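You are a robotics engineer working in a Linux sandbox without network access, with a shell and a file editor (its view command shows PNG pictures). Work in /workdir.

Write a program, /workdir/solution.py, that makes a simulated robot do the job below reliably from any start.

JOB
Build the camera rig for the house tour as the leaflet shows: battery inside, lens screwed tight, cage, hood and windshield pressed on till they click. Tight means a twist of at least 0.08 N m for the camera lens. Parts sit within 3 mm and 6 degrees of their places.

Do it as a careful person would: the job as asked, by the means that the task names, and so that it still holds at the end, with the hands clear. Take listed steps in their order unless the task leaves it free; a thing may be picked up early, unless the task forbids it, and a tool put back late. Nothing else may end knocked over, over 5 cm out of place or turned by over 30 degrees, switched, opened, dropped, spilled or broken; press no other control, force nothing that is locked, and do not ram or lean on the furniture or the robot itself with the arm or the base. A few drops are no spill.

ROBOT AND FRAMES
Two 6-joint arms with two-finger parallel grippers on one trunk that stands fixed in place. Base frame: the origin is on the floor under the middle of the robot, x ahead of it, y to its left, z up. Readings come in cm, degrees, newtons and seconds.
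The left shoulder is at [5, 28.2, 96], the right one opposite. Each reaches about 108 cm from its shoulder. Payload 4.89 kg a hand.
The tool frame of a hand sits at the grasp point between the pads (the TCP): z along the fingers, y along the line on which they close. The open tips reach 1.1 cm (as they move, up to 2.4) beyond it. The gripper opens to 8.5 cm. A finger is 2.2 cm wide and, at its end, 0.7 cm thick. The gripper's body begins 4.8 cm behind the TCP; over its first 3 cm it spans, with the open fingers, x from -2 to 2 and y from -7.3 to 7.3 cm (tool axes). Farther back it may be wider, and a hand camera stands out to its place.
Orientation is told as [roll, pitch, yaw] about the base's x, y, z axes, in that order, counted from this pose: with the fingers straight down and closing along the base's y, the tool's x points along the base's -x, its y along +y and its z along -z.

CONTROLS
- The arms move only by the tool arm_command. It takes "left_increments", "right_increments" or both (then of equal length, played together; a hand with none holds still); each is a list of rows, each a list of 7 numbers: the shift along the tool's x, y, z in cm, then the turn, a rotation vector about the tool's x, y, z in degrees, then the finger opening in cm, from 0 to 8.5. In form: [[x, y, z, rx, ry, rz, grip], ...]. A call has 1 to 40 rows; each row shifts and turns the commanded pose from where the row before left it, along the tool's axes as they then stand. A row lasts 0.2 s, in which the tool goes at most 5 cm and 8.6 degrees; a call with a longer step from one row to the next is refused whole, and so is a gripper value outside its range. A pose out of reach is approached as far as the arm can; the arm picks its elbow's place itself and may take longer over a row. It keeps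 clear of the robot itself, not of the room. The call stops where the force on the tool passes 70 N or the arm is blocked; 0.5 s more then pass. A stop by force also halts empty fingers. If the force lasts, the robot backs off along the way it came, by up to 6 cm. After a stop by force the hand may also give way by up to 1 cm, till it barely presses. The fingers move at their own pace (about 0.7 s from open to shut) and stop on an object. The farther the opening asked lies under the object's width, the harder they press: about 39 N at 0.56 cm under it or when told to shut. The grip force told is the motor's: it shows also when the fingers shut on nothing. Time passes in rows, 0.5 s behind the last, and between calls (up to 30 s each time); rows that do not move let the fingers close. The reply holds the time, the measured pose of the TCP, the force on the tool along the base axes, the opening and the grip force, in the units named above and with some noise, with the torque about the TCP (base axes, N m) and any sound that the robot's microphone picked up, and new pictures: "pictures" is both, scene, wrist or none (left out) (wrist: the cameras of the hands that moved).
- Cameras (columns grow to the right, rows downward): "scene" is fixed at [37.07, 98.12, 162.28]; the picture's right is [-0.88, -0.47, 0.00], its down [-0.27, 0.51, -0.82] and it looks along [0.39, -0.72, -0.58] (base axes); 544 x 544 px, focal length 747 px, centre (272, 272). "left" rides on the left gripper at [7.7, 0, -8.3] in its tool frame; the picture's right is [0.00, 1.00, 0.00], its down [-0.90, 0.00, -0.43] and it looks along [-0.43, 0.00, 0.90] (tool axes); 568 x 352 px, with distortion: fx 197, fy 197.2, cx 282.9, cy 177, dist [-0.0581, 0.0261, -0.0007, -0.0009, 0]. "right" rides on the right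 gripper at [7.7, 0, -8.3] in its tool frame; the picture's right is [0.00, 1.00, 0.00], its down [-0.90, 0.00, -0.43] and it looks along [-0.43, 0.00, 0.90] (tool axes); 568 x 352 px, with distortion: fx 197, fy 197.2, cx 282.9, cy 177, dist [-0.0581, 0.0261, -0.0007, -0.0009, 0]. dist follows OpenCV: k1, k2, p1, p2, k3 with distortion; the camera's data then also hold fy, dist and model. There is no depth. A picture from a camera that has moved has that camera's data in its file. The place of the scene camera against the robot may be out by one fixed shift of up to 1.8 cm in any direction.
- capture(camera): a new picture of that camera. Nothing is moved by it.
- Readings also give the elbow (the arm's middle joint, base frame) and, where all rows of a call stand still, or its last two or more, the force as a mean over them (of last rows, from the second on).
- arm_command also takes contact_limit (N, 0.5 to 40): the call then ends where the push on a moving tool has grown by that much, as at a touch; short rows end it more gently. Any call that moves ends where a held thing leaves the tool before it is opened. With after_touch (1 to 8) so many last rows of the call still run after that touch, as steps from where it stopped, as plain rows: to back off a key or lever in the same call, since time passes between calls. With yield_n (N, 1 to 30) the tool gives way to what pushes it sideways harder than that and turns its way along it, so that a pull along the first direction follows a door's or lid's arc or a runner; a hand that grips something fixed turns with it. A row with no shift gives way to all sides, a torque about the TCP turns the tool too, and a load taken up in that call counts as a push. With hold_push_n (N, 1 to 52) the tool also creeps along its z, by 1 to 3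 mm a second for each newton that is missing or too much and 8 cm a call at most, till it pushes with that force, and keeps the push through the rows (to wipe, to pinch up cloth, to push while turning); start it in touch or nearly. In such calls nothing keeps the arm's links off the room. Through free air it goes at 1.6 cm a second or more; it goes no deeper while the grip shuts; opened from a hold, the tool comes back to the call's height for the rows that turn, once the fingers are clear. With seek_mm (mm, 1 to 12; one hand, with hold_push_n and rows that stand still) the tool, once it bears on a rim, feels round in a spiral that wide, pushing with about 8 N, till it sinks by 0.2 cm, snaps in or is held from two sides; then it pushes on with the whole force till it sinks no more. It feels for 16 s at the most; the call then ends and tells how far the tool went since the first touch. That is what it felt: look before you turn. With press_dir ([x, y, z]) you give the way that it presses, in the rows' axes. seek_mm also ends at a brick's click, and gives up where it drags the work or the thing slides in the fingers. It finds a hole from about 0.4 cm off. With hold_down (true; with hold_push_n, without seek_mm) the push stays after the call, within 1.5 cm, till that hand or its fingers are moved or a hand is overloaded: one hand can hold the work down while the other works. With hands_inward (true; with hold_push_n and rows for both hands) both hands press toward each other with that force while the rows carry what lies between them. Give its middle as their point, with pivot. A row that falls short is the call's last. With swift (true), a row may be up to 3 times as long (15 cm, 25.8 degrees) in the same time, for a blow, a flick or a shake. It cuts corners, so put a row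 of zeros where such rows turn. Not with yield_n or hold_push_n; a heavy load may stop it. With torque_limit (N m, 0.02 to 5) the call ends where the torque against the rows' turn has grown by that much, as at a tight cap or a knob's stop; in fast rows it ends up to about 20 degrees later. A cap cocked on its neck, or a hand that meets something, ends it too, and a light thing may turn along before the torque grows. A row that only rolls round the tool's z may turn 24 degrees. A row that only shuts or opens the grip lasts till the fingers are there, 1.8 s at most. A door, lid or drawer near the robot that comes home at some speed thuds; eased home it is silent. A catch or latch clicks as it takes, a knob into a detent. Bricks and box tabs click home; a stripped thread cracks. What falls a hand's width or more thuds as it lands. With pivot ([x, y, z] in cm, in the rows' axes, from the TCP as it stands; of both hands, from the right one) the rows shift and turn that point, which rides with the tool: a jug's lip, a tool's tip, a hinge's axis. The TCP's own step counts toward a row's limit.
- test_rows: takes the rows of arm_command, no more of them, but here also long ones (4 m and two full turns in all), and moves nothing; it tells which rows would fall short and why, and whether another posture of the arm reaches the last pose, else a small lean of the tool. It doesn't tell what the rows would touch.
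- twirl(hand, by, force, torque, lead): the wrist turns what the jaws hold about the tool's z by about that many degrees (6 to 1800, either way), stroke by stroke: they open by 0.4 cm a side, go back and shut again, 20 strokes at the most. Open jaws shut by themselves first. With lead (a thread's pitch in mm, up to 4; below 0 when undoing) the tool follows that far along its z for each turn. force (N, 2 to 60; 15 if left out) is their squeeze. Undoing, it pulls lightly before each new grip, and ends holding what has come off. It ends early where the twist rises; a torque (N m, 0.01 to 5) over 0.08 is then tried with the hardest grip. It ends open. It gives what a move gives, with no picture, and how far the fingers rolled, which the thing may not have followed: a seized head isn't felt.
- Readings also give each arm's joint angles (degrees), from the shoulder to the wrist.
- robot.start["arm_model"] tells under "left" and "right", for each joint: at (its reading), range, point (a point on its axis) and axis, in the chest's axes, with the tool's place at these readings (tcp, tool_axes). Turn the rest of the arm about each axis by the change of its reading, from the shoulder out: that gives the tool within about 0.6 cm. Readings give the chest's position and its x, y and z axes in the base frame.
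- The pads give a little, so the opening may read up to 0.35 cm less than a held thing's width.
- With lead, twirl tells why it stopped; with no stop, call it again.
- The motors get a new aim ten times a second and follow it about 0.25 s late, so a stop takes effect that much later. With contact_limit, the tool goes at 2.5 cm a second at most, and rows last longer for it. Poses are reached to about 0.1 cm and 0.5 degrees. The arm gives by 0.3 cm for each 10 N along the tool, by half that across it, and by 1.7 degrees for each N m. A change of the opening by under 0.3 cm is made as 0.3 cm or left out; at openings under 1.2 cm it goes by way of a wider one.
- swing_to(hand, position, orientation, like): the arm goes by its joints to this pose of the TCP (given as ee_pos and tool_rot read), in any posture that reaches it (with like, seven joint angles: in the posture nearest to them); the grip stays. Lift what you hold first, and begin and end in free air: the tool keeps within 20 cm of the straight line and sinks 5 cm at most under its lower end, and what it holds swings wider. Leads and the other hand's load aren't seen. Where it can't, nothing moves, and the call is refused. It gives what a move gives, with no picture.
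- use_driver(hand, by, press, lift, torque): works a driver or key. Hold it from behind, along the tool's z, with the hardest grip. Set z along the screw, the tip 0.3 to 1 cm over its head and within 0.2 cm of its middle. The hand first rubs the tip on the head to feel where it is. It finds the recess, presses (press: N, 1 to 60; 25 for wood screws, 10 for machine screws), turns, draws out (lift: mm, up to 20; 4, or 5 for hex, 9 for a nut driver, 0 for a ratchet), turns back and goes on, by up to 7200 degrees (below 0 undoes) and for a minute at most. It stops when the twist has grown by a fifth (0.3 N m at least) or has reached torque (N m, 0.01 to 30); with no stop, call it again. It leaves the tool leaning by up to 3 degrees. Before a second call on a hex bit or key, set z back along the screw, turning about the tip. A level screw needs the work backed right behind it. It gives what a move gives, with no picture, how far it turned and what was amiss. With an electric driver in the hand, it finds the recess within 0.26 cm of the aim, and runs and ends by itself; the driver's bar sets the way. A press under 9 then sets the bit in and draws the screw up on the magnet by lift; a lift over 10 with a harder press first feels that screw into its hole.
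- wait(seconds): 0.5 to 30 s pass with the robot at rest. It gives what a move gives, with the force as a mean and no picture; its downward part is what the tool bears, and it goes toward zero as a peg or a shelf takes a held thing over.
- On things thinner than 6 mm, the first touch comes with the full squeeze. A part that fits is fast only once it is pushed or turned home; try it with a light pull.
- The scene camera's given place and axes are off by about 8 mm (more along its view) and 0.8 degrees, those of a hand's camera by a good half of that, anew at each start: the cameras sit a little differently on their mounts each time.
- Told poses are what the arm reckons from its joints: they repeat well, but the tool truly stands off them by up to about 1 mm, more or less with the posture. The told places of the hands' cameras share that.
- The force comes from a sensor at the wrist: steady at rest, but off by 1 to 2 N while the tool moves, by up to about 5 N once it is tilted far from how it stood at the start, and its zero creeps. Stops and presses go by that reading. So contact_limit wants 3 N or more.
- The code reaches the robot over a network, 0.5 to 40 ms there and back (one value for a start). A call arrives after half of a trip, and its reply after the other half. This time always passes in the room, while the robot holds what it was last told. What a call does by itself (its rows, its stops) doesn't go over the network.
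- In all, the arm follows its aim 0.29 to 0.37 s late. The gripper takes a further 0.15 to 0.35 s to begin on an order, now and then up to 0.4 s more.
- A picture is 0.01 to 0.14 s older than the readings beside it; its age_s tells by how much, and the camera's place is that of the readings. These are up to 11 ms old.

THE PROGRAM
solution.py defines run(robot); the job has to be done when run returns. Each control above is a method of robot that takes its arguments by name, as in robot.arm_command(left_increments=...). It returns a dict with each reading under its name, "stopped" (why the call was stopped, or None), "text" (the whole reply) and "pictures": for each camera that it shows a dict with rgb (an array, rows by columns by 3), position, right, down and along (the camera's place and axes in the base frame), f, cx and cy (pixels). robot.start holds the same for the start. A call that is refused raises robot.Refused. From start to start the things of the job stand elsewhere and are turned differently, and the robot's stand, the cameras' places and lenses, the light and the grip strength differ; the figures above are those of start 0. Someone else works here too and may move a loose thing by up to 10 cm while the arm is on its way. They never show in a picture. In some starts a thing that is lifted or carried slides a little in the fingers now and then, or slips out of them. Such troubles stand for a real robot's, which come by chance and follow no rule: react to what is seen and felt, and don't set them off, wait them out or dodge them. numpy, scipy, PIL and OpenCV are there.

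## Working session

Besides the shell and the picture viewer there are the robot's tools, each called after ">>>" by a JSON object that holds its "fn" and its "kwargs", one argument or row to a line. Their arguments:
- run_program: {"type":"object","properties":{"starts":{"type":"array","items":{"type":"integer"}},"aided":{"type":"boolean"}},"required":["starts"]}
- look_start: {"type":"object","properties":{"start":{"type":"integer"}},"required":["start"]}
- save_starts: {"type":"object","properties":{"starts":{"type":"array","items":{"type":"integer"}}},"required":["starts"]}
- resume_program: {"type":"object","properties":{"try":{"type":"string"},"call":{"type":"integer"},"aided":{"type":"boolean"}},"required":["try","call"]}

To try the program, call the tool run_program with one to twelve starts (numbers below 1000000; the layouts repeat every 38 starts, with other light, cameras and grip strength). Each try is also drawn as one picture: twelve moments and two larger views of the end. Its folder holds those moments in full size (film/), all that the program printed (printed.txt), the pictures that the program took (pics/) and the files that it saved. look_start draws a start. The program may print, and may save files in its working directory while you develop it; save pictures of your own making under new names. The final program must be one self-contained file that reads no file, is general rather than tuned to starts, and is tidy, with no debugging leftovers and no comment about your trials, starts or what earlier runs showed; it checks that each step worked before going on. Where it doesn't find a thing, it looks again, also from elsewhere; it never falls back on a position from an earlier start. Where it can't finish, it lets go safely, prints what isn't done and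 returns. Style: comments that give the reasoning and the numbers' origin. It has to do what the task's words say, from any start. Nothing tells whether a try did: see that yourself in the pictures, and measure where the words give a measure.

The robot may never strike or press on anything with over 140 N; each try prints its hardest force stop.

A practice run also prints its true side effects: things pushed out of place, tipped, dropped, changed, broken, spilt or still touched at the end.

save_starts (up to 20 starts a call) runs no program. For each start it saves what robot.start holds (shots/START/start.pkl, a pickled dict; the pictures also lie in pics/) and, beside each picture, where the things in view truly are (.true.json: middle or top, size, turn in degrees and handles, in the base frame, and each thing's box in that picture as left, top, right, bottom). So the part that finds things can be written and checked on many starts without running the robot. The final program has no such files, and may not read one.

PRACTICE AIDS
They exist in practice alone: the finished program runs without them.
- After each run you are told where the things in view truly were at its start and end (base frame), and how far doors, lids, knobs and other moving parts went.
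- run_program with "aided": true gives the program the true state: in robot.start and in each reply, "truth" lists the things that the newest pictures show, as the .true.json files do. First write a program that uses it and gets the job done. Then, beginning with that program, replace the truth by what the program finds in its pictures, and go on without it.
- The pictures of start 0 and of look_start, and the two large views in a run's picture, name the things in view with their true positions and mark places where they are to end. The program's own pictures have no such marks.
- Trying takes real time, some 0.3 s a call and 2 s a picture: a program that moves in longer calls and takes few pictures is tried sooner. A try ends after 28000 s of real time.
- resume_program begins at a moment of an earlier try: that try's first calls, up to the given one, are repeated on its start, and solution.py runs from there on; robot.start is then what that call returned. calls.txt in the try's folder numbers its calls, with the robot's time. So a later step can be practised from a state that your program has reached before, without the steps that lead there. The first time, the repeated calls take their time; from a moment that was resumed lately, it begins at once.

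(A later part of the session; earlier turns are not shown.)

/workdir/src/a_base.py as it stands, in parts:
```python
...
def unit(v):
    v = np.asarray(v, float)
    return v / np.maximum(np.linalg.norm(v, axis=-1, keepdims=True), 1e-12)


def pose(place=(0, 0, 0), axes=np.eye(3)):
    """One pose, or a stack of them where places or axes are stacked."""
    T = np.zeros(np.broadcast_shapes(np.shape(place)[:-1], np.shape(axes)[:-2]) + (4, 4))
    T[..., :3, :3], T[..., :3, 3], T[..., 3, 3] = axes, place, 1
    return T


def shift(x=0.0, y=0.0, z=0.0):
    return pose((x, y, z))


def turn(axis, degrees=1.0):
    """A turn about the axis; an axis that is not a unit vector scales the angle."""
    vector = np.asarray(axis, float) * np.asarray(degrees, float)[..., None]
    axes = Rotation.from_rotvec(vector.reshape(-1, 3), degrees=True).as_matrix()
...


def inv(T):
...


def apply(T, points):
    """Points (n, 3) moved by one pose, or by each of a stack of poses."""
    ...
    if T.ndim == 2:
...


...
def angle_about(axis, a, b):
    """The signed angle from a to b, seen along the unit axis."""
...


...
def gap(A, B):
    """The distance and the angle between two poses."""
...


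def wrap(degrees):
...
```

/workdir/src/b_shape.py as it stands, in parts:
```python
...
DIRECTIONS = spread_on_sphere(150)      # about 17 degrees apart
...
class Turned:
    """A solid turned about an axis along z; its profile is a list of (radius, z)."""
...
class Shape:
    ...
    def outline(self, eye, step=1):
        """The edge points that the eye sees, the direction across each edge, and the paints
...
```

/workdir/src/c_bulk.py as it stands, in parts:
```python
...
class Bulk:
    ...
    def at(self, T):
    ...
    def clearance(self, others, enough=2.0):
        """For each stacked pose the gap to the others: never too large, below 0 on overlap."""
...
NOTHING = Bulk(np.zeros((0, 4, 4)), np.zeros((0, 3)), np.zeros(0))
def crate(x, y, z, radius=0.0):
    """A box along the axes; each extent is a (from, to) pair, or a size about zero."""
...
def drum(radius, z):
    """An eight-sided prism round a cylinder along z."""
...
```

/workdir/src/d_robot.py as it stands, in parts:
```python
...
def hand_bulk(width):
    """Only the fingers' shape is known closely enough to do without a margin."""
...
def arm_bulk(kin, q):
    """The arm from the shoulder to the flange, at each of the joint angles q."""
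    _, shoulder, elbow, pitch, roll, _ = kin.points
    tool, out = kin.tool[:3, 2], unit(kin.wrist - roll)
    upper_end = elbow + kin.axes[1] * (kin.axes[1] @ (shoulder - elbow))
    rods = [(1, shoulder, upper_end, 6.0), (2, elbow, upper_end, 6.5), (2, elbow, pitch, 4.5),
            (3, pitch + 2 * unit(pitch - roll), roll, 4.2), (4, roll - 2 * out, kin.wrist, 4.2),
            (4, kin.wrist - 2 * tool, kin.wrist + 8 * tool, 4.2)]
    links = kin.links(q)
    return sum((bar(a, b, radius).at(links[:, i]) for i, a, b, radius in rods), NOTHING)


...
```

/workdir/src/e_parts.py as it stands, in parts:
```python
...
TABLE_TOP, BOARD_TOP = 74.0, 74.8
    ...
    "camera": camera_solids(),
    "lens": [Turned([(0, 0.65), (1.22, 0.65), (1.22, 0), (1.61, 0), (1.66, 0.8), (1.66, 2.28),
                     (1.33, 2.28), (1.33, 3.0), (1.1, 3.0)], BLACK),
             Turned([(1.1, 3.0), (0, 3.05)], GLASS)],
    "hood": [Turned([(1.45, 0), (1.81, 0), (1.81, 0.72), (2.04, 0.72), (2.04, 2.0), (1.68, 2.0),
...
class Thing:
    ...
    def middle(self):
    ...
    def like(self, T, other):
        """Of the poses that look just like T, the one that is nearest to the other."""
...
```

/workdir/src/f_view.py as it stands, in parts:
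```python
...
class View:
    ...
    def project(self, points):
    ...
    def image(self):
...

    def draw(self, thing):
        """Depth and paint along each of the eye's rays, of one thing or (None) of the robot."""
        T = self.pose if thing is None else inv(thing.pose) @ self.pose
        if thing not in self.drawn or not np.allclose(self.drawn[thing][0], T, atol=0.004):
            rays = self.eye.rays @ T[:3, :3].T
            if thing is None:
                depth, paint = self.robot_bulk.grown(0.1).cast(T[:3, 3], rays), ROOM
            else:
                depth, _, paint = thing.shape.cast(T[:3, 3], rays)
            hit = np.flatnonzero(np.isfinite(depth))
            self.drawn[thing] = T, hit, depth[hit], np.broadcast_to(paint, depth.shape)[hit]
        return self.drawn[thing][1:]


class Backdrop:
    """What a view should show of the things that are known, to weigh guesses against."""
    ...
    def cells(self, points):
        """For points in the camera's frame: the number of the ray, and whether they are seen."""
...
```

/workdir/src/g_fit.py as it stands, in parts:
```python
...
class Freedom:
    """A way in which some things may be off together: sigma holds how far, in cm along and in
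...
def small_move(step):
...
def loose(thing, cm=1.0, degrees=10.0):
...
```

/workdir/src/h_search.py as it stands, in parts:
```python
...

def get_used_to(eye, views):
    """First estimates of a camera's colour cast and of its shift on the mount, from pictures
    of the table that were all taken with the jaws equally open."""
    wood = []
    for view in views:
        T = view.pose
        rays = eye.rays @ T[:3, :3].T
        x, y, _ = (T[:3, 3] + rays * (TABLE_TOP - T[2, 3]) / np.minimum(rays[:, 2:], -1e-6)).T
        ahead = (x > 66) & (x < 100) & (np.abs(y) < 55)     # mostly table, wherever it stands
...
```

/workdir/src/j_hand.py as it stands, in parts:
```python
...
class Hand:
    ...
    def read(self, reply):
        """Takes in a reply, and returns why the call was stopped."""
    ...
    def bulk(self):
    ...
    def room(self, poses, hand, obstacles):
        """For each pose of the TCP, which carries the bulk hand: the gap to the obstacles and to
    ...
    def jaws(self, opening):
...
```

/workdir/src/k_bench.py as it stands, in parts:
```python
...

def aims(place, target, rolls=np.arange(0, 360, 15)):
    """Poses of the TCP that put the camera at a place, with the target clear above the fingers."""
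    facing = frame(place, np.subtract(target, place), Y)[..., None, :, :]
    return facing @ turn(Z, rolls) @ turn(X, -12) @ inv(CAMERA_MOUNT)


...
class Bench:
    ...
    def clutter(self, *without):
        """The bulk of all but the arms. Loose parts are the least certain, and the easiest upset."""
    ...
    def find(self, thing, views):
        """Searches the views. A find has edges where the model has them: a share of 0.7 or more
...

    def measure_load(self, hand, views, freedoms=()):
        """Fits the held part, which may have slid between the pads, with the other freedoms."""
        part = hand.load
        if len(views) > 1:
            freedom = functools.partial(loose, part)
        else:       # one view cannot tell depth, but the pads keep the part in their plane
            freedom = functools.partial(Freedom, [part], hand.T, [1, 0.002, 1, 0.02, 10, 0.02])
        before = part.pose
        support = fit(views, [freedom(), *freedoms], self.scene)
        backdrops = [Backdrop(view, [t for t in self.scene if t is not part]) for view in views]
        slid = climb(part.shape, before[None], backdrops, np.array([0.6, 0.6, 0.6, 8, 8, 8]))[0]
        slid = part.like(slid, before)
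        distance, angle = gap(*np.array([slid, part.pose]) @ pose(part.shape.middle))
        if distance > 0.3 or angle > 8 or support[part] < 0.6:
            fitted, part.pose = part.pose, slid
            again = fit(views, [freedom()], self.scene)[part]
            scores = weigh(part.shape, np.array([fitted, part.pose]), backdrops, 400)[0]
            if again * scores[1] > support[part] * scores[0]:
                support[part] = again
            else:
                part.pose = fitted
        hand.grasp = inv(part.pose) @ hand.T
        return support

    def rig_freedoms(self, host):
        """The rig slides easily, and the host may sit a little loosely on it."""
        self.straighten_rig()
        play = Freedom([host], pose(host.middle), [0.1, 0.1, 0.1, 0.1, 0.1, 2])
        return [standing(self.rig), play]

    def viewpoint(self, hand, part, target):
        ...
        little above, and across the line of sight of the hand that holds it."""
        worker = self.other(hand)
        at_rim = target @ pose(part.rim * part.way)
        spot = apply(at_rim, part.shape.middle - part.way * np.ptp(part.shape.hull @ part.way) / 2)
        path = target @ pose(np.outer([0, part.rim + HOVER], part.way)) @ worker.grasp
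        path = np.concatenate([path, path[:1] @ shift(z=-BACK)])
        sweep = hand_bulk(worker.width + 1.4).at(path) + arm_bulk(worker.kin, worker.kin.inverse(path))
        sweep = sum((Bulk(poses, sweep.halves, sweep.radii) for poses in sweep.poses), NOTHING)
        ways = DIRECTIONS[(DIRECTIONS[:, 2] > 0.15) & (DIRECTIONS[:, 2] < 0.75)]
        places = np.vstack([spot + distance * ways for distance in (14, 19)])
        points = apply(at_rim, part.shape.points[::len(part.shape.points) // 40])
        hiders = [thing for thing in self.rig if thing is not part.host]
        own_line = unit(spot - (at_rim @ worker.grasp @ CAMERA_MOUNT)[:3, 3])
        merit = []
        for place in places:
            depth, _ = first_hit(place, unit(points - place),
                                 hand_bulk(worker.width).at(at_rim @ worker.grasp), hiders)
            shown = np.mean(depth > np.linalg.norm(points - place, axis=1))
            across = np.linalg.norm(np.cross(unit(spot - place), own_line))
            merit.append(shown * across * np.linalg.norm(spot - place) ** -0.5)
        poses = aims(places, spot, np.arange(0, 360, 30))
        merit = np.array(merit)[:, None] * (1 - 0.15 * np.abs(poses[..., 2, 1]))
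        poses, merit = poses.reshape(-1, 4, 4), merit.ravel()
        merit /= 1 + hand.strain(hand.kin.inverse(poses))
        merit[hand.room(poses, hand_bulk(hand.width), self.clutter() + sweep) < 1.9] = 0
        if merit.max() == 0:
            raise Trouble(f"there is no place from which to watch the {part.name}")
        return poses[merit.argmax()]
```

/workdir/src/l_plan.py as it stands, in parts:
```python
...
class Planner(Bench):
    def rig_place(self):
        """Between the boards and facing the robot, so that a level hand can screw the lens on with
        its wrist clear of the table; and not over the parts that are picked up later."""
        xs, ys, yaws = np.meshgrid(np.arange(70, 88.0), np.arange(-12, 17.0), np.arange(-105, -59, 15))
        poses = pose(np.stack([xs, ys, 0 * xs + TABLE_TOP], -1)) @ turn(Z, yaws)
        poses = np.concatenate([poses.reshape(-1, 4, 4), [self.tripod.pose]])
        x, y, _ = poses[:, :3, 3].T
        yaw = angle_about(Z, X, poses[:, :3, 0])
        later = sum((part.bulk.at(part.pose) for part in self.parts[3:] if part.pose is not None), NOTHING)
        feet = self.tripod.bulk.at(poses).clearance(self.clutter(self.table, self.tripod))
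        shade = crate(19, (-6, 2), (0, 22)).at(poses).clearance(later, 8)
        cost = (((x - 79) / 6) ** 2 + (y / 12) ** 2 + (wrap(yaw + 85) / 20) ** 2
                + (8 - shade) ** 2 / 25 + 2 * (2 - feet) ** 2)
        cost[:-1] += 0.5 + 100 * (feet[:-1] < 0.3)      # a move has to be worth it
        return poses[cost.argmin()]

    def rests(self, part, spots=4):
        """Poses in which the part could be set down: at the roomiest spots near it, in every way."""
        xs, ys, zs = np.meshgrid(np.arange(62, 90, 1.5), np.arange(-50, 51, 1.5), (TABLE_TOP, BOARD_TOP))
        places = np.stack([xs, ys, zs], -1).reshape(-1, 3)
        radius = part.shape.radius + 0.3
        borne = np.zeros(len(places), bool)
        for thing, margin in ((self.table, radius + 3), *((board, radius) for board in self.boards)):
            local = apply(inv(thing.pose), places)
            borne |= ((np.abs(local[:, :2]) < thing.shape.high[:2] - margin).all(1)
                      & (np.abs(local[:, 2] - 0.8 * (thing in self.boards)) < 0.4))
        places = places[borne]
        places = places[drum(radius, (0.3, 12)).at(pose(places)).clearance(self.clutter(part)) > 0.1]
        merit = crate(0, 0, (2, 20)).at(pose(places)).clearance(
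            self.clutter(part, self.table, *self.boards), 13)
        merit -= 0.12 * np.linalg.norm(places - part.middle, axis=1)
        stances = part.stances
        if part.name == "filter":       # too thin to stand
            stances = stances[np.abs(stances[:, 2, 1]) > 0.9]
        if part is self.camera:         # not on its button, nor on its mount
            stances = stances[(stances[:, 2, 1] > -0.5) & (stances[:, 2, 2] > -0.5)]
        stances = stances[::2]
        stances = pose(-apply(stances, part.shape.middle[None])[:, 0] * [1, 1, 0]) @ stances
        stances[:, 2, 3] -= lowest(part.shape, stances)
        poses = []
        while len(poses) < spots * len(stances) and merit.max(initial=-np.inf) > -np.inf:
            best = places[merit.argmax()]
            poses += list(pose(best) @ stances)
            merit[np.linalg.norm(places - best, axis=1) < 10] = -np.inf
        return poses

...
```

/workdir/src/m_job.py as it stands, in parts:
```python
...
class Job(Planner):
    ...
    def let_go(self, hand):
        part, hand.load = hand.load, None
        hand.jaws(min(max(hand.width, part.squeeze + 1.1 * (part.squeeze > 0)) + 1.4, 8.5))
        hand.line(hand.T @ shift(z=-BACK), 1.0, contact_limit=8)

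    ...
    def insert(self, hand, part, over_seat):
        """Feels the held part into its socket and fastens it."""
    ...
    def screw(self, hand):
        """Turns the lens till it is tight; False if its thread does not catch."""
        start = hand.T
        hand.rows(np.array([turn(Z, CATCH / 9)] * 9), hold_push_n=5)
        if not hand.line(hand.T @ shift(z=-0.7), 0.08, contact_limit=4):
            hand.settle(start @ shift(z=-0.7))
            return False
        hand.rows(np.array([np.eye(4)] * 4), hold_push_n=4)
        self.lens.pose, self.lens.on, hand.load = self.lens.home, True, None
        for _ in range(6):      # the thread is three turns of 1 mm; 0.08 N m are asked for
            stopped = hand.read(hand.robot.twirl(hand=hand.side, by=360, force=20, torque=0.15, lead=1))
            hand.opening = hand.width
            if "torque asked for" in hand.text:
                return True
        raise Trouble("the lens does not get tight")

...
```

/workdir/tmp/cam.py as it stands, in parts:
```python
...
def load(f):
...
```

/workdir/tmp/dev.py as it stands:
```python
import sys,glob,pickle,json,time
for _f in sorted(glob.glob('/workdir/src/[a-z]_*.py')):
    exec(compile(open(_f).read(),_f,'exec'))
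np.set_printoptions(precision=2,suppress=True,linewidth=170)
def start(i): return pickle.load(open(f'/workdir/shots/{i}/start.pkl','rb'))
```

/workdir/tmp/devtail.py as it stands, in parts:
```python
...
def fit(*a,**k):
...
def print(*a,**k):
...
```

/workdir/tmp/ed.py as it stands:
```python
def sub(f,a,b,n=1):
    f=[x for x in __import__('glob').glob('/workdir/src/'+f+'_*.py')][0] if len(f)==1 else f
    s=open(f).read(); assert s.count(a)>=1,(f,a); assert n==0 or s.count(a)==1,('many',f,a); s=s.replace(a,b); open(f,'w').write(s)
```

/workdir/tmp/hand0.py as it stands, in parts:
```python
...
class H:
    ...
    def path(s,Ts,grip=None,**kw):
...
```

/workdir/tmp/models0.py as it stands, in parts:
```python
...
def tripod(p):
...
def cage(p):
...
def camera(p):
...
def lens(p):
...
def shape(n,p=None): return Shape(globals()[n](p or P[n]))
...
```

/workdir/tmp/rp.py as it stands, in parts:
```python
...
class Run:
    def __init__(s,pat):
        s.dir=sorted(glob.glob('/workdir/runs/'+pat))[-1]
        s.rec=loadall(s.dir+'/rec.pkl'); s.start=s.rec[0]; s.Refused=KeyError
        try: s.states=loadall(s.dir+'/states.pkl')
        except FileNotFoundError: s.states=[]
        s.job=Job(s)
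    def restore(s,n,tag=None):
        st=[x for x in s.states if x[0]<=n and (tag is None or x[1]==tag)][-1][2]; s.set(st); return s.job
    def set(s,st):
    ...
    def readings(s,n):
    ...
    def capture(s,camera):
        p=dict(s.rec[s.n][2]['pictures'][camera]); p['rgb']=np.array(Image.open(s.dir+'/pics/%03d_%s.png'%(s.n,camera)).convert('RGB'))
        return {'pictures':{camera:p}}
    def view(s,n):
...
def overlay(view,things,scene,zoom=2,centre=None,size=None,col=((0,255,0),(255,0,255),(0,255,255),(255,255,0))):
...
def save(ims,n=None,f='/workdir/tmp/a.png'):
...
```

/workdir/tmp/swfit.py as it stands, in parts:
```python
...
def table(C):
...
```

View /workdir/tmp/a.png

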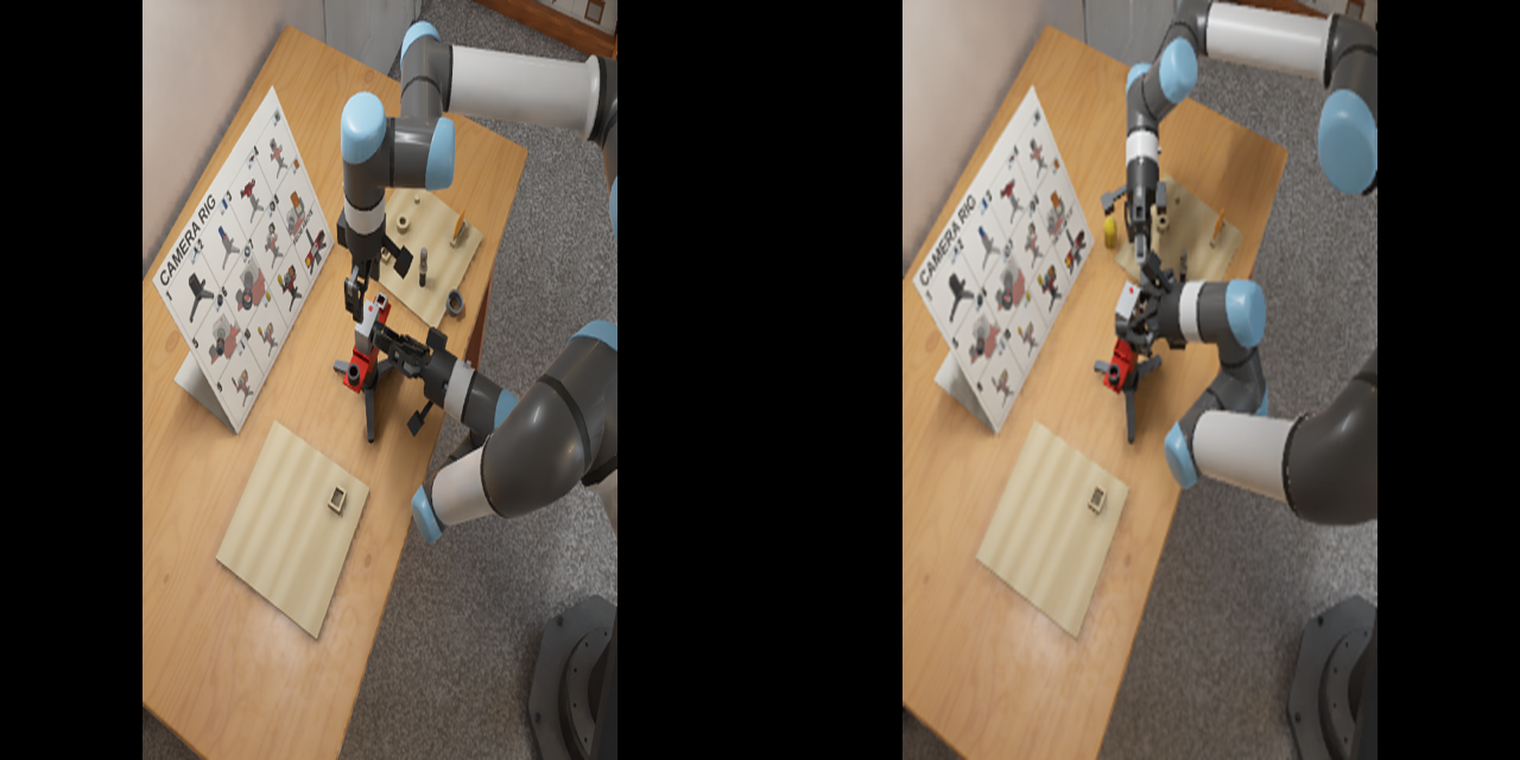

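```bash
cd /workdir && python - <<'E'
exec(open('/workdir/tmp/rp.py').read())
R=Run('029_start20'); J=R.job
for n in range(280,287): R.readings(n); print(n,J.hands[0].q,J.hands[0].width,J.hands[0].T[:3,3])
R.set(pickle.load(open(R.dir+'/state0164.pkl','rb')))
ims=[]
for n in (170,171,177,178):
    v=R.view(n); h=J.hands[1]; J.lens.pose=h.T@inv(h.grasp)
    ims.append(overlay(v,[J.lens,J.camera],J.scene,3,J.lens.middle,380))
R=Run('029_start10'); J=R.job
R.set(pickle.load(open(R.dir+'/state0137.pkl','rb')))
for n in (142,143,283,284):
    v=R.view(n); h=J.hands[0]; J.camera.pose=h.T@inv(h.grasp)
    ims.append(overlay(v,[J.camera,J.cage],J.scene,2,J.camera.middle,380))
save(ims,4)
E
```

```text
280 [ 27.   64.1  90.3 245.4 117.4  90.5] 3.28 [73.11  5.24 89.57]
281 [ 26.9  63.9  90.4 245.3 116.8   0.9] 3.28 [73.17  5.1  89.7 ]
282 [ 26.9  63.9  90.5 245.4 116.8   0.8] 3.28 [73.13  5.14 89.7 ]
283 [ 27.   64.   90.3 245.4 117.    0.8] 3.28 [73.16  5.13 89.69]
284 [ 26.8  64.2  90.3 245.8 116.4   0.8] 4.84 [73.18  5.15 89.56]
285 [ 26.8  64.3  90.1 245.5 116.5   0.6] 4.84 [73.28  5.11 89.56]
286 [ 26.4  63.9  90.7 245.6 115.2 -44.7] 4.84 [73.31  5.14 89.58]Traceback (most recent call last):
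  File "<stdin>", line 7, in <module>
  File "<string>", line 35, in view
  File "/workdir/src/k_bench.py", line 102, in look
    return View(hand.picture(), hand.eye, bulk + arm_bulk(other.kin, other.q), pads)
                ~~~~~~~~~~~~^^
  File "/workdir/src/j_hand.py", line 152, in picture
    return self.robot.capture(camera=self.side)["pictures"][self.side]
           ~~~~~~~~~~~~~~~~~~^^^^^^^^^^^^^^^^^^
  File "<string>", line 31, in capture
    fp = builtins.open(filename, "rb")
FileNotFoundError: [Errno 2] No such file or directory: '/workdir/runs/029_start20/pics/170_left.png'
```

View /workdir/tmp/a.png

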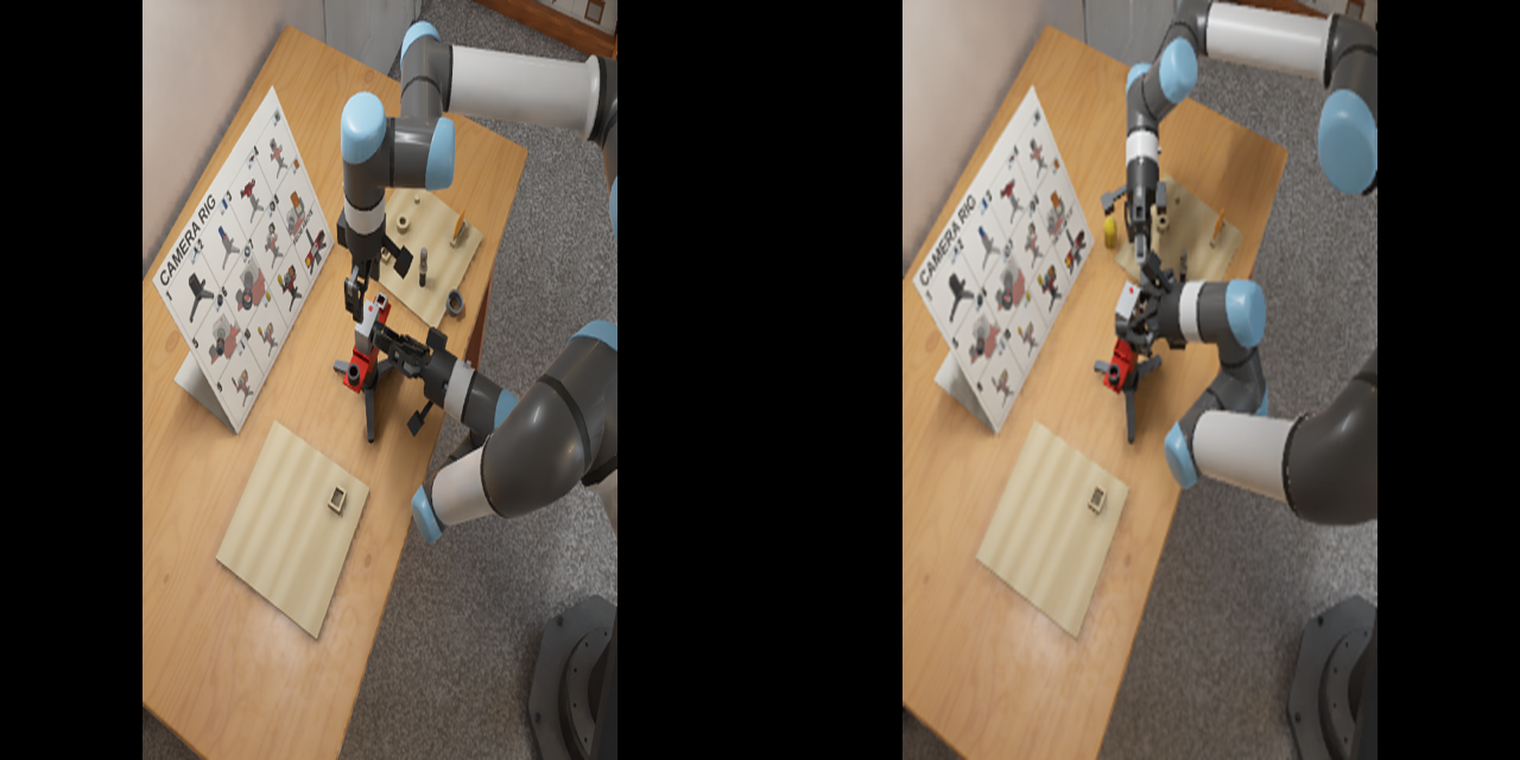

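```bash
cd /workdir && ls runs/029_start20/pics | grep png | tr '\n' ' '; python - <<'E'
exec(open('/workdir/tmp/rp.py').read())
R=Run('029_start20')
print([(i,r[1]['camera'][0]) for i,r in enumerate(R.rec) if i and r[0]=='capture'])
E
sed -n 168,172p runs/029_start20/calls.txt | cut -c1-150
```

```text
000_left.png 000_right.png 000_scene.png 006_left.png 009_left.png 013_left.png 019_left.png 023_left.png 026_left.png 031_left.png 038_right.png 042_right.png 046_right.png 049_right.png 055_right.png 059_right.png 062_right.png 070_left.png 080_left.png 087_left.png 092_left.png 104_left.png 105_right.png 107_left.png 108_right.png 115_left.png 116_right.png 123_left.png 136_left.png 137_right.png 140_left.png 141_right.png 148_left.png 149_right.png 156_left.png 168_left.png 169_right.png 171_left.png 172_right.png 178_left.png 179_right.png 186_right.png 198_left.png 199_right.png 206_left.png 207_right.png 223_right.png 230_right.png 238_left.png 242_left.png 245_left.png 248_left.png 252_left.png 255_left.png 259_left.png 262_left.png 269_right.png 272_right.png 275_right.png 278_right.png 281_right.png 284_right.png 288_right.png 295_left.png 306_left.png 307_right.png 314_left.png 315_right.png [(5, 'l'), (8, 'l'), (11, 'l'), (16, 'l'), (19, 'l'), (22, 'l'), (26, 'l'), (32, 'r'), (35, 'r'), (38, 'r'), (41, 'r'), (46, 'r'), (49, 'r'), (52, 'r'), (58, 'l'), (66, 'l'), (72, 'l'), (76, 'l'), (86, 'l'), (87, 'r'), (89, 'l'), (90, 'r'), (96, 'l'), (97, 'r'), (103, 'l'), (114, 'l'), (115, 'r'), (118, 'l'), (119, 'r'), (125, 'l'), (126, 'r'), (132, 'l'), (142, 'l'), (143, 'r'), (145, 'l'), (146, 'r'), (152, 'l'), (153, 'r'), (159, 'r'), (170, 'l'), (171, 'r'), (177, 'l'), (178, 'r'), (192, 'r'), (199, 'r'), (206, 'l'), (210, 'l'), (213, 'l'), (216, 'l'), (219, 'l'), (222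, 'l'), (226, 'l'), (229, 'l'), (235, 'r'), (238, 'r'), (241, 'r'), (244, 'r'), (247, 'r'), (250, 'r'), (253, 'r'), (259, 'l'), (270, 'l'), (271, 'r'), (277, 'l'), (278, 'r')]
168 341.9 s arm_command
169 342.8 s arm_command
170 342.8 s capture
171 342.8 s capture
172 344.6 s arm_command
```

```bash
cd /workdir && python - <<'E'
import sys; sys.path.insert(0,'tmp')
from ed import sub
sub('tmp/rp.py',"        s.job=Job(s)\n","        s.job=Job(s); s.pic=dict(zip([i for i,r in enumerate(s.rec) if i and r[0]=='capture'],sorted(glob.glob(s.dir+'/pics/*.png'))[3:]))\n")
sub('tmp/rp.py',"s.dir+'/pics/%03d_%s.png'%(s.n,camera)","s.pic[s.n]")
exec(open('/workdir/tmp/rp.py').read())
R=Run('029_start20'); J=R.job
R.set(pickle.load(open(R.dir+'/state0164.pkl','rb')))
ims=[]
for n in (170,171,177,178):
    v=R.view(n); h=J.hands[1]; J.lens.pose=h.T@inv(h.grasp)
    ims.append(overlay(v,[J.lens,J.camera],J.scene,3,J.lens.middle,380))
R=Run('029_start10'); J=R.job
R.set(pickle.load(open(R.dir+'/state0137.pkl','rb')))
for n in (142,143,283,284):
    v=R.view(n); h=J.hands[0]; J.camera.pose=h.T@inv(h.grasp)
    ims.append(overlay(v,[J.camera,J.cage],J.scene,2,J.camera.middle,380))
save(ims,4); print('ok')
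E
```

```text
ok
```

View /workdir/tmp/a.png

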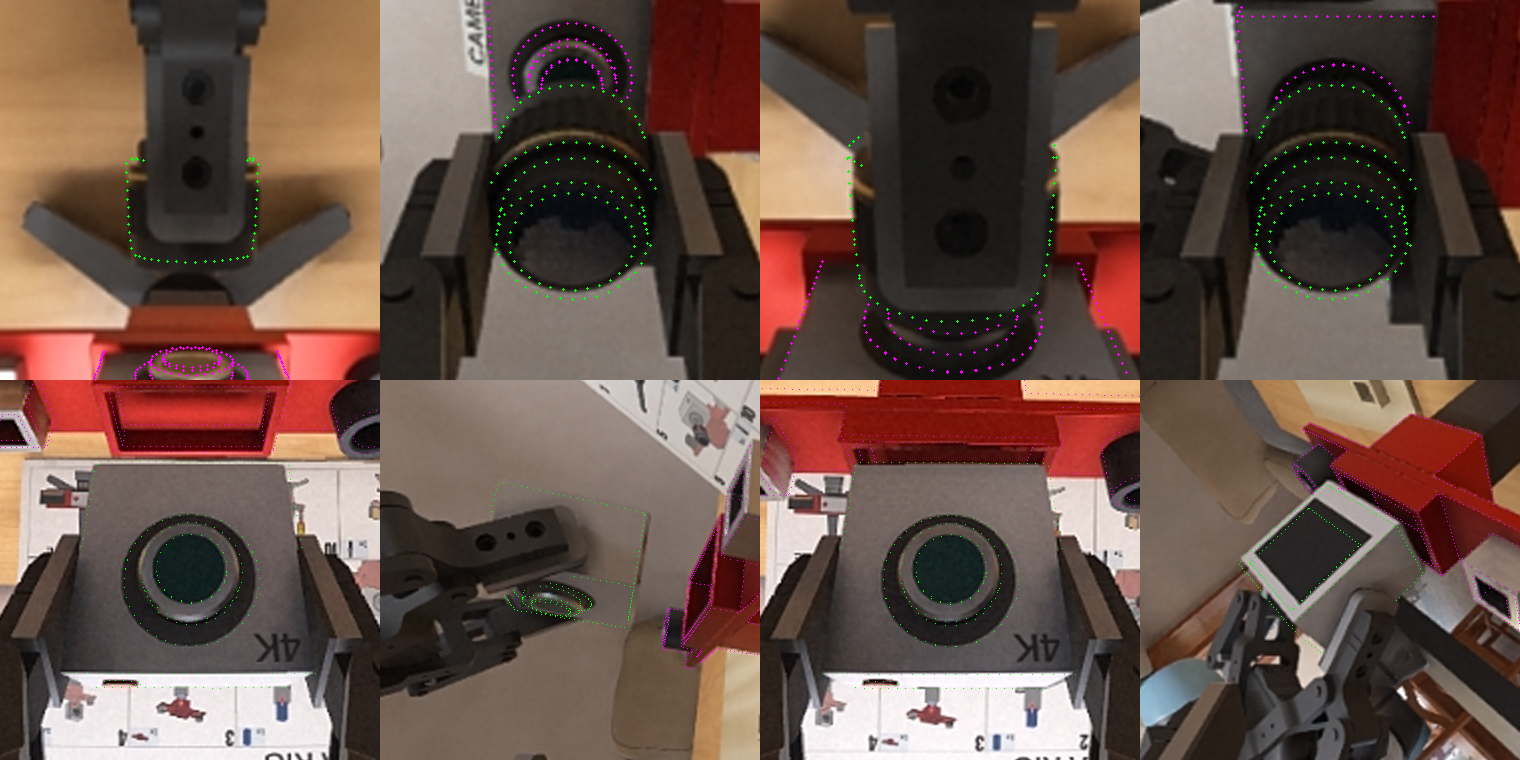

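```bash
cd /workdir && python - <<'E'
exec(open('/workdir/tmp/rp.py').read())
R=Run('029_start20'); J=R.job
R.set(pickle.load(open(R.dir+'/state0153.pkl','rb')))
ims=[]
def prof(v,t):
    fit([v],[loose(t,0.1,1)],J.scene)
    e=apply(inv(t.pose),v.pose[:3,3]); a0=np.arctan2(e[1],e[0]); z=np.arange(0,2.6,0.05)
    a=a0+np.radians(np.arange(-25,26,5)); P=np.stack(np.broadcast_arrays(1.66*np.cos(a),1.66*np.sin(a),z[:,None]),-1)
    px=v.project(apply(t.pose,P)).astype(np.float32); c=cv2.remap(v.image,px,None,cv2.INTER_CUBIC).mean(1)*255
    print(e.round(1),[(round(float(k),2),tuple(x.astype(int).tolist())) for k,x in zip(z,c) if 1.6<k<2.45])
for n in (159,):
    v=R.view(n); prof(v,J.lens); ims.append(overlay(v,[J.lens],J.scene,6,J.lens.middle,380))
R.set(pickle.load(open(R.dir+'/state0264.pkl','rb')))
for n in (270,277):
    v=R.view(n); h=J.hands[0]; J.lens.pose=h.T@inv(h.grasp); prof(v,J.lens); ims.append(overlay(v,[J.lens],J.scene,5,J.lens.middle,380))
R.set(pickle.load(open(R.dir+'/state0253.pkl','rb')))
v=R.view(259); prof(v,J.lens); ims.append(overlay(v,[J.lens],J.scene,7,J.lens.middle,380))
save(ims)
E
```

```text
[-2.1 -7.2 17.9] [(1.65, (27, 22, 15)), (1.7, (28, 22, 15)), (1.75, (29, 23, 15)), (1.8, (32, 25, 16)), (1.85, (35, 28, 18)), (1.9, (39, 31, 21)), (1.95, (44, 36, 24)), (2.0, (49, 41, 28)), (2.05, (55, 46, 33)), (2.1, (59, 50, 37)), (2.15, (63, 55, 41)), (2.2, (66, 58, 44)), (2.25, (67, 59, 46)), (2.3, (66, 59, 47)), (2.35, (64, 58, 46)), (2.4, (61, 55, 45))]
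[-6.8  3.7 11.3] [(1.65, (29, 24, 20)), (1.7, (29, 24, 20)), (1.75, (28, 23, 18)), (1.8, (26, 21, 16)), (1.85, (25, 19, 12)), (1.9, (28, 20, 11)), (1.95, (37, 27, 15)), (2.0, (56, 42, 26)), (2.05, (78, 62, 42)), (2.1, (92, 74, 53)), (2.15, (89, 71, 49)), (2.2, (72, 56, 37)), (2.25, (54, 41, 26)), (2.3, (42, 32, 21)), (2.35, (34, 26, 19)), (2.4, (24, 19, 15))]
[-6.9  3.7 11.4] [(1.65, (25, 20, 17)), (1.7, (24, 20, 16)), (1.75, (23, 18, 15)), (1.8, (22, 16, 12)), (1.85, (23, 16, 10)), (1.9, (28, 20, 12)), (1.95, (40, 30, 18)), (2.0, (57, 45, 30)), (2.05, (72, 59, 42)), (2.1, (76, 62, 44)), (2.15, (65, 52, 35)), (2.2, (48, 37, 24)), (2.25, (36, 27, 17)), (2.3, (28, 22, 15)), (2.35, (22, 18, 14)), (2.4, (17, 14, 12))]
[-6.8  3.8 18.3] [(1.65, (32, 24, 19)), (1.7, (33, 24, 18)), (1.75, (34, 25, 18)), (1.8, (36, 26, 19)), (1.85, (39, 28, 21)), (1.9, (42, 31, 23)), (1.95, (46, 35, 26)), (2.0, (50, 38, 29)), (2.05, (53, 41, 31)), (2.1, (54, 42, 32)), (2.15, (55, 43, 33)), (2.2, (54, 42, 33)), (2.25, (52, 40, 32)), (2.3, (49, 38, 30)), (2.35, (46, 36, 29)), (2.4, (43, 34, 28))]
```

View /workdir/tmp/a.png

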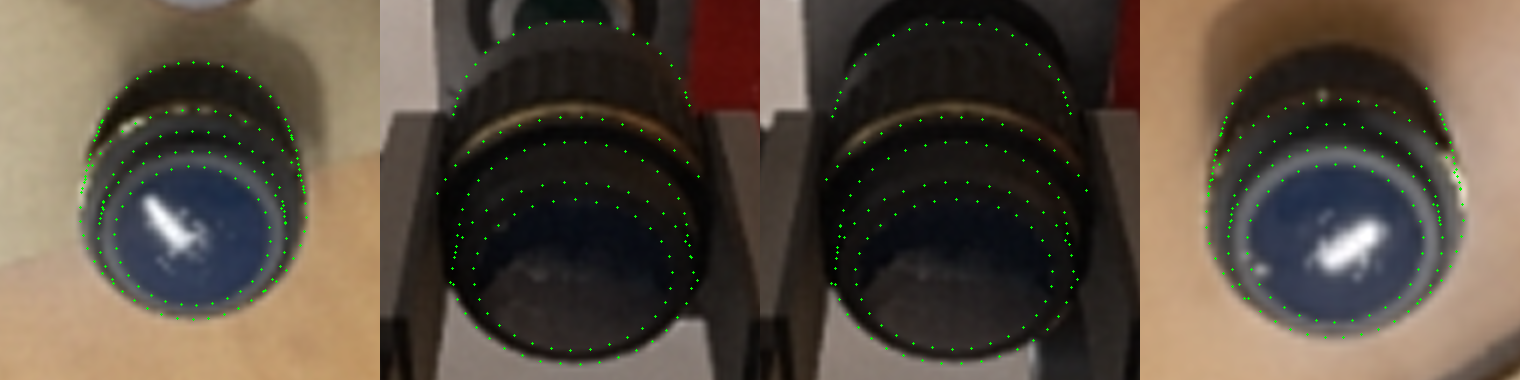

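```bash
cd /workdir && python - <<'E'
import sys; sys.path.insert(0,'tmp')
from ed import sub
sub('e','''    "lens": [Turned([(0, 0.65), (1.22, 0.65), (1.22, 0), (1.61, 0), (1.66, 0.8), (1.66, 2.28),
                     (1.33, 2.28), (1.33, 3.0), (1.1, 3.0)], BLACK),
''','''    "lens": [Turned([(0, 0.65), (1.22, 0.65), (1.22, 0), (1.61, 0), (1.66, 2.0)], BLACK),
             Turned([(1.66, 2.0), (1.66, 2.2)], METAL),
             Turned([(1.66, 2.2), (1.62, 2.36), (1.33, 2.36), (1.33, 3.0), (1.1, 3.0)], BLACK),
''')
sub('d',"(2, elbow, pitch, 4.5),","(2, elbow, pitch, 6.8),")
sub('d','''    rods = [''','''    # The forearm's housing at the wrist reaches 6.8 cm from the joint.
    rods = [''')
sub('f','''    def draw(self, thing):''','''    def edge_maps(self):
        """For eight directions and each of the eye's rays: how clear an edge crosses there."""
        level = cv2.GaussianBlur(self.image.mean(2), (0, 0), 1.5) + 0.1
        down, right = np.gradient(cv2.GaussianBlur(self.image, (0, 0), 0.8), axis=(0, 1))
        change = np.array([np.linalg.norm(right * np.cos(a) + down * np.sin(a), axis=2)
                           for a in np.arange(8, dtype=np.float32) * np.pi / 8])
        clear = np.clip((change - 1.5 * np.roll(change, 4, 0)) / level / 0.08, 0, 1)
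        return ndimage.maximum_filter(clear, (1, 2, 2))[:, 1::2, 1::2].reshape(8, -1)

    def draw(self, thing):''')
sub('h','''def get_used_to(''','''def weigh_edges(thing, guesses, views, scene):
    """For guesses near the thing's pose: by how much its edges are clearer than chance."""
    total = np.zeros(len(guesses))
    for view in views:
        backdrop, maps = Backdrop(view, [t for t in scene if t is not thing]), view.edge_maps()
        points, across, _, _ = thing.shape.outline(apply(inv(thing.pose), view.pose[:3, 3]), 3)
        before, after = (view.project(apply(thing.pose, points + d * across)) for d in (0, 0.01))
        way = np.round(np.arctan2(*(after - before).T[::-1]) * 8 / np.pi).astype(int) % 8
        for some in np.array_split(np.arange(len(guesses)), len(guesses) // 2000 + 1):
            T = (backdrop.back @ guesses[some]).astype(np.float32)
            cell, seen = backdrop.cells(points.astype(np.float32) @ np.swapaxes(T[:, :3, :3], 1, 2)
                                        + T[:, None, :3, 3])
            total[some] += ((maps[way, cell] - 0.25) * seen).sum(1)
    return total


def get_used_to(''')
s=open('src/k_bench.py').read()
i=s.index('    def measure_load('); j=s.index('    def rig_freedoms')
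s=s[:i]+'''    def measure_load(self, hand, views, freedoms=()):
        """Fits the held part together with the other freedoms. The pads keep it in their plane,
        but within that it may have slid by more than a fit from its old pose would find."""
        part, before = hand.load, hand.load.pose
        play = 0.1 if len(views) > 1 else 0.002     # one view cannot tell depth

        def fitted(start, others=()):
            part.pose = start
            between = Freedom([part], hand.T, [0.5, play, 0.5, 10 * play, 5, 10 * play])
            return fit(views, [between, *others], self.scene)

        support = fitted(before, freedoms)
        tried = hand.T @ small_move(SLIDES) @ inv(hand.T) @ part.pose
        scores = weigh_edges(part, np.concatenate([[part.pose], tried]), views, self.scene)
        if scores.max() > 1.15 * scores[0]:
            unslid, again = part.pose, fitted(tried[scores[1:].argmax()])[part]
            if again > support[part] + 0.1:
                support[part] = again
            else:
                part.pose = unslid
        hand.grasp = inv(part.pose) @ hand.T
        return support

'''+s[j:]
s=s.replace('''

def aims(''','''# The ways in which a part may slide between the pads: along the tool's x and z, and about its y.
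SLIDES = np.array([(x, 0, z, 0, a, 0) for x in np.linspace(-2, 2, 33)
                   for z in np.linspace(-2, 2, 33) for a in range(-27, 28, 3)])


def aims(''',1)
s=s.replace("ways = DIRECTIONS[(DIRECTIONS[:, 2] > 0.15) & (DIRECTIONS[:, 2] < 0.75)]","ways = DIRECTIONS[(DIRECTIONS[:, 2] > 0.15) & (DIRECTIONS[:, 2] < 0.8)]")
s=s.replace("merit.append(shown * across * np.linalg.norm(spot - place) ** -0.5)","""backed = min(0.5 - unit(spot - place)[2], 1)        # by the table rather than the wall
            merit.append(shown * across * backed * np.linalg.norm(spot - place) ** -0.5)""")
open('src/k_bench.py','w').write(s)
s=open('src/l_plan.py').read()
i=s.index('    def rig_place('); j=s.index('    def rests')
s=s[:i]+'''    def rig_place(self):
        """Between the boards, facing the robot and near the table's edge, since the wrist of the
        level hand that screws the lens on hangs low; not over the parts that are picked up later."""
        edge = self.table.middle[0] + self.table.shape.low[0]
        xs, ys, yaws = np.meshgrid(edge + np.arange(9, 24), np.arange(-14, 17.0), np.arange(-105, -59, 15))
        poses = pose(np.stack([xs, ys, 0 * xs + TABLE_TOP], -1)) @ turn(Z, yaws)
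        poses = np.concatenate([poses.reshape(-1, 4, 4), [self.tripod.pose]])
        x, y, _ = poses[:, :3, 3].T
        yaw = angle_about(Z, X, poses[:, :3, 0])
        later = sum((part.bulk.at(part.pose) for part in self.parts[5:] if part.pose is not None), NOTHING)
        feet = self.tripod.bulk.at(poses).clearance(self.clutter(self.table, self.tripod))
        shade = crate(19, (-6, 2), (0, 22)).at(poses).clearance(later, 8)
        screwing = poses @ self.cage.seat @ self.camera.seat @ self.lens.seat @ shift(z=3) @ turn(X, 180)
        rolled = sum((hand_bulk(5).at(turn(Z, a)) for a in range(0, 360, 45)), NOTHING)
        level = [np.minimum(hand.room(screwing, NOTHING + crate(0, 0, 0), self.clutter(*self.parts[:5]) ), 2)
                 for hand in self.hands]
        cost = (((x - 77) / 8) ** 2 + (y / 12) ** 2 + (wrap(yaw + 85) / 20) ** 2
                + (8 - shade) ** 2 / 25 + 2 * (2 - feet) ** 2 + (2 - np.maximum(level, -1)).sum(0))
        cost[:-1] += 0.5 + 100 * (feet[:-1] < 0.3)      # a move has to be worth it
        return poses[cost.argmin()]

'''+s[j:]
s=s.replace('''        rolled = sum((hand_bulk(5).at(turn(Z, a)) for a in range(0, 360, 45)), NOTHING)
        level = [np.minimum(hand.room(screwing, NOTHING + crate(0, 0, 0), self.clutter(*self.parts[:5]) ), 2)
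                 for hand in self.hands]
''','''        rolling = drum(10.5, (-14.5, -8.5))     # the hand's camera, as the hand rolls
        level = [hand.room(screwing, rolling, self.clutter(*self.parts[:5])) for hand in self.hands]
''')
open('src/l_plan.py','w').write(s)
sub('m','''        part, hand.load = hand.load, None
        hand.jaws(min(max(hand.width, part.squeeze + 1.1 * (part.squeeze > 0)) + 1.4, 8.5))
''','''        spread = 2.5 if hand.load.squeeze else 1.4      # foam springs back
        hand.load = None
        hand.jaws(min(hand.width + spread, 8.5))
''')
sub('m','''        self.lens.pose, self.lens.on, hand.load = self.lens.home, True, None
        for _ in range(6):      # the thread is three turns of 1 mm; 0.08 N m are asked for
            stopped = hand.read(hand.robot.twirl(hand=hand.side, by=360, force=20, torque=0.15, lead=1))
''','''        for _ in range(6):      # the thread is three turns of 1 mm; 0.08 N m are asked for
            hand.read(hand.robot.twirl(hand=hand.side, by=360, force=20, torque=0.15, lead=1))
''')
exec(open('/workdir/tmp/rp.py').read())
rng=np.random.default_rng(0)
for run,st,name,hi,calls in (('029_start20','0164','lens',1,[(170,171),(177,178),(192,)]),('029_start10','0137','camera',0,[(142,143),(283,284)]),('029_start20','0108','cage',0,[(114,115)]),('029_start20','0081','battery',0,[(86,87)])):
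    R=Run(run); J=R.job
    for cs in calls:
        out=[]
        for k in range(5):
            R.set(pickle.load(open(R.dir+f'/state{st}.pkl','rb'))); vs=[R.view(n) for n in cs]; h=J.hands[hi]; p=h.load
            p.pose=T0=h.T@inv(h.grasp)
            if k: p.pose=h.T@small_move(rng.uniform(-1,1,6)*[1.2,0,1.2,0,15,0])@inv(h.T)@p.pose
            t=time.time(); s=J.measure_load(h,vs,J.rig_freedoms(p.host) if len(cs)>1 else ())
            d,a=gap(T0@pose(p.shape.middle),p.like(p.pose,T0)@pose(p.shape.middle)); out.append('%.2f/%.1f s%.2f'%(d,a,s[p]))
        print(name,cs,out,'%.1fs'%(time.time()-t))
E
```

```text
lens (170, 171) ['0.22/0.9 s0.79', '0.19/1.0 s0.79', '0.20/0.7 s0.78', '0.20/0.7 s0.78', '0.20/2.6 s0.66'] 0.9s
lens (177, 178) ['0.24/0.9 s0.76', '0.21/0.9 s0.76', '0.95/1.7 s0.45', '0.21/0.3 s0.75', '0.23/0.7 s0.76'] 1.0s
lens (192,) ['0.14/1.2 s0.71', '0.15/1.2 s0.72', '1.15/17.8 s0.50', '0.62/32.6 s0.50', '0.13/1.2 s0.72'] 0.3s
camera (142, 143) ['0.20/0.7 s0.83', '0.19/0.7 s0.83', '0.15/0.9 s0.83', '0.22/5.7 s0.74', '0.17/1.6 s0.81'] 1.0s
camera (283, 284) ['0.21/0.8 s0.77', '0.29/6.4 s0.64', '0.17/2.9 s0.70', '0.22/5.6 s0.71', '0.22/5.8 s0.70'] 1.0s
cage (114, 115) ['0.17/0.8 s0.75', '0.36/0.8 s0.88', '0.34/0.8 s0.89', '0.36/0.8 s0.88', '0.34/0.8 s0.90'] 1.0s
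battery (86, 87) ['0.08/0.6 s0.93', '0.10/0.6 s0.93', '0.10/0.6 s0.93', '0.10/0.7 s0.94', '0.10/0.6 s0.92'] 0.6s
```

```bash
cd /workdir && python - <<'E'
import sys; sys.path.insert(0,'tmp')
from ed import sub
s=open('src/k_bench.py').read()
i=s.index('    def measure_load('); j=s.index('    def rig_freedoms')
s=s[:i]+'''    def measure_load(self, hand, views, freedoms=()):
        """Fits the held part together with the other freedoms. The pads keep it in their plane,
        but within that it may have slid by more than a fit from its old pose would find."""
        part, before = hand.load, hand.load.pose
        play = 0.1 if len(views) > 1 else 0.002     # one view cannot tell depth
        pivot = pose(part.middle, hand.T[:3, :3])

        def fitted(start, others=(), sigmas=(2, 1.7, 1.4, 1.2, 1, 0.8)):
            part.pose = start
            between = Freedom([part], pivot, [0.5, play, 0.5, 10 * play, 10, 10 * play])
            return fit(views, [between, *others], self.scene, sigmas)

        support = fitted(before, freedoms, (3, 2.5, 2, 1.7, 1.4, 1.2, 1, 0.8, 0.8))
        best, bar_to_clear, part.pose = part.pose, support[part] + 0.04, before
        for _ in range(3):
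            tried = pivot @ small_move(SLIDES) @ inv(pivot) @ part.pose
            start = tried[weigh_edges(part, tried, views, self.scene).argmax()]
            if np.abs(apply(start, part.shape.hull) - apply(best, part.shape.hull)).max() < 0.2:
                break
            again = fitted(start)[part]
            if again > bar_to_clear:
                best, support[part], bar_to_clear = part.pose, again, again
        part.pose, hand.grasp = best, inv(best) @ hand.T
        return support

'''+s[j:]
open('src/k_bench.py','w').write(s)
open('tmp/t30.py','w').write('''
exec(open('/workdir/tmp/rp.py').read())
rng=np.random.default_rng(0)
for run,st,name,hi,calls in (('029_start20','0164','lens',1,[(170,171),(177,178),(192,)]),('029_start10','0137','camera',0,[(142,143),(283,284)]),('029_start20','0108','cage',0,[(114,115)]),('029_start20','0081','battery',0,[(86,87)])):
    R=Run(run); J=R.job
    for cs in calls:
        out=[]
        for k in range(7):
            R.set(pickle.load(open(R.dir+f'/state{st}.pkl','rb'))); vs=[R.view(n) for n in cs]; h=J.hands[hi]; p=h.load
            p.pose=T0=h.T@inv(h.grasp)
            if k: p.pose=h.T@small_move(rng.uniform(-1,1,6)*[1.2,0,1.2,0,15,0])@inv(h.T)@p.pose
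            t=time.time(); s=J.measure_load(h,vs,J.rig_freedoms(p.host) if len(cs)>1 else ())
            d,a=gap(T0@pose(p.shape.middle),p.like(p.pose,T0)@pose(p.shape.middle)); out.append('%.2f/%.1f s%.2f'%(d,a,s[p]))
        print(name,cs,*out,'%.1fs'%(time.time()-t),sep=' | ')
''')
E
python tmp/t30.py
```

```text
lens | (170, 171) | 0.22/0.9 s0.78 | 0.19/0.6 s0.80 | 0.19/0.7 s0.79 | 0.19/0.7 s0.79 | 0.20/0.3 s0.80 | 6.11/10.1 s0.61 | 0.20/0.4 s0.80 | 1.4s
lens | (177, 178) | 0.24/1.0 s0.76 | 0.21/0.8 s0.75 | 0.23/0.8 s0.77 | 0.20/0.6 s0.76 | 0.21/0.4 s0.76 | 0.21/0.8 s0.76 | 0.21/1.3 s0.76 | 2.0s
lens | (192,) | 0.13/1.2 s0.72 | 0.13/1.2 s0.72 | 0.47/6.4 s0.61 | 0.14/1.2 s0.73 | 0.12/1.2 s0.72 | 0.12/1.2 s0.73 | 0.47/6.3 s0.61 | 0.6s
camera | (142, 143) | 0.20/0.8 s0.84 | 0.13/0.8 s0.83 | 0.15/1.2 s0.82 | 0.12/0.8 s0.83 | 0.21/1.5 s0.68 | 0.11/0.7 s0.83 | 0.23/3.3 s0.71 | 1.6s
camera | (283, 284) | 0.21/0.8 s0.76 | 0.22/6.6 s0.71 | 0.36/5.4 s0.58 | 0.22/6.4 s0.70 | 0.22/6.0 s0.65 | 0.18/2.7 s0.69 | 0.23/6.6 s0.70 | 2.1s
cage | (114, 115) | 0.34/0.8 s0.89 | 0.36/0.8 s0.89 | 0.36/0.8 s0.89 | 0.36/0.8 s0.89 | 0.34/0.8 s0.90 | 0.36/0.8 s0.89 | 0.37/0.7 s0.87 | 1.5s
battery | (86, 87) | 0.08/0.5 s0.93 | 0.10/0.6 s0.94 | 0.10/0.6 s0.94 | 0.10/0.5 s0.93 | 0.10/0.6 s0.94 | 0.10/0.5 s0.93 | 0.10/0.5 s0.93 | 1.3s
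```

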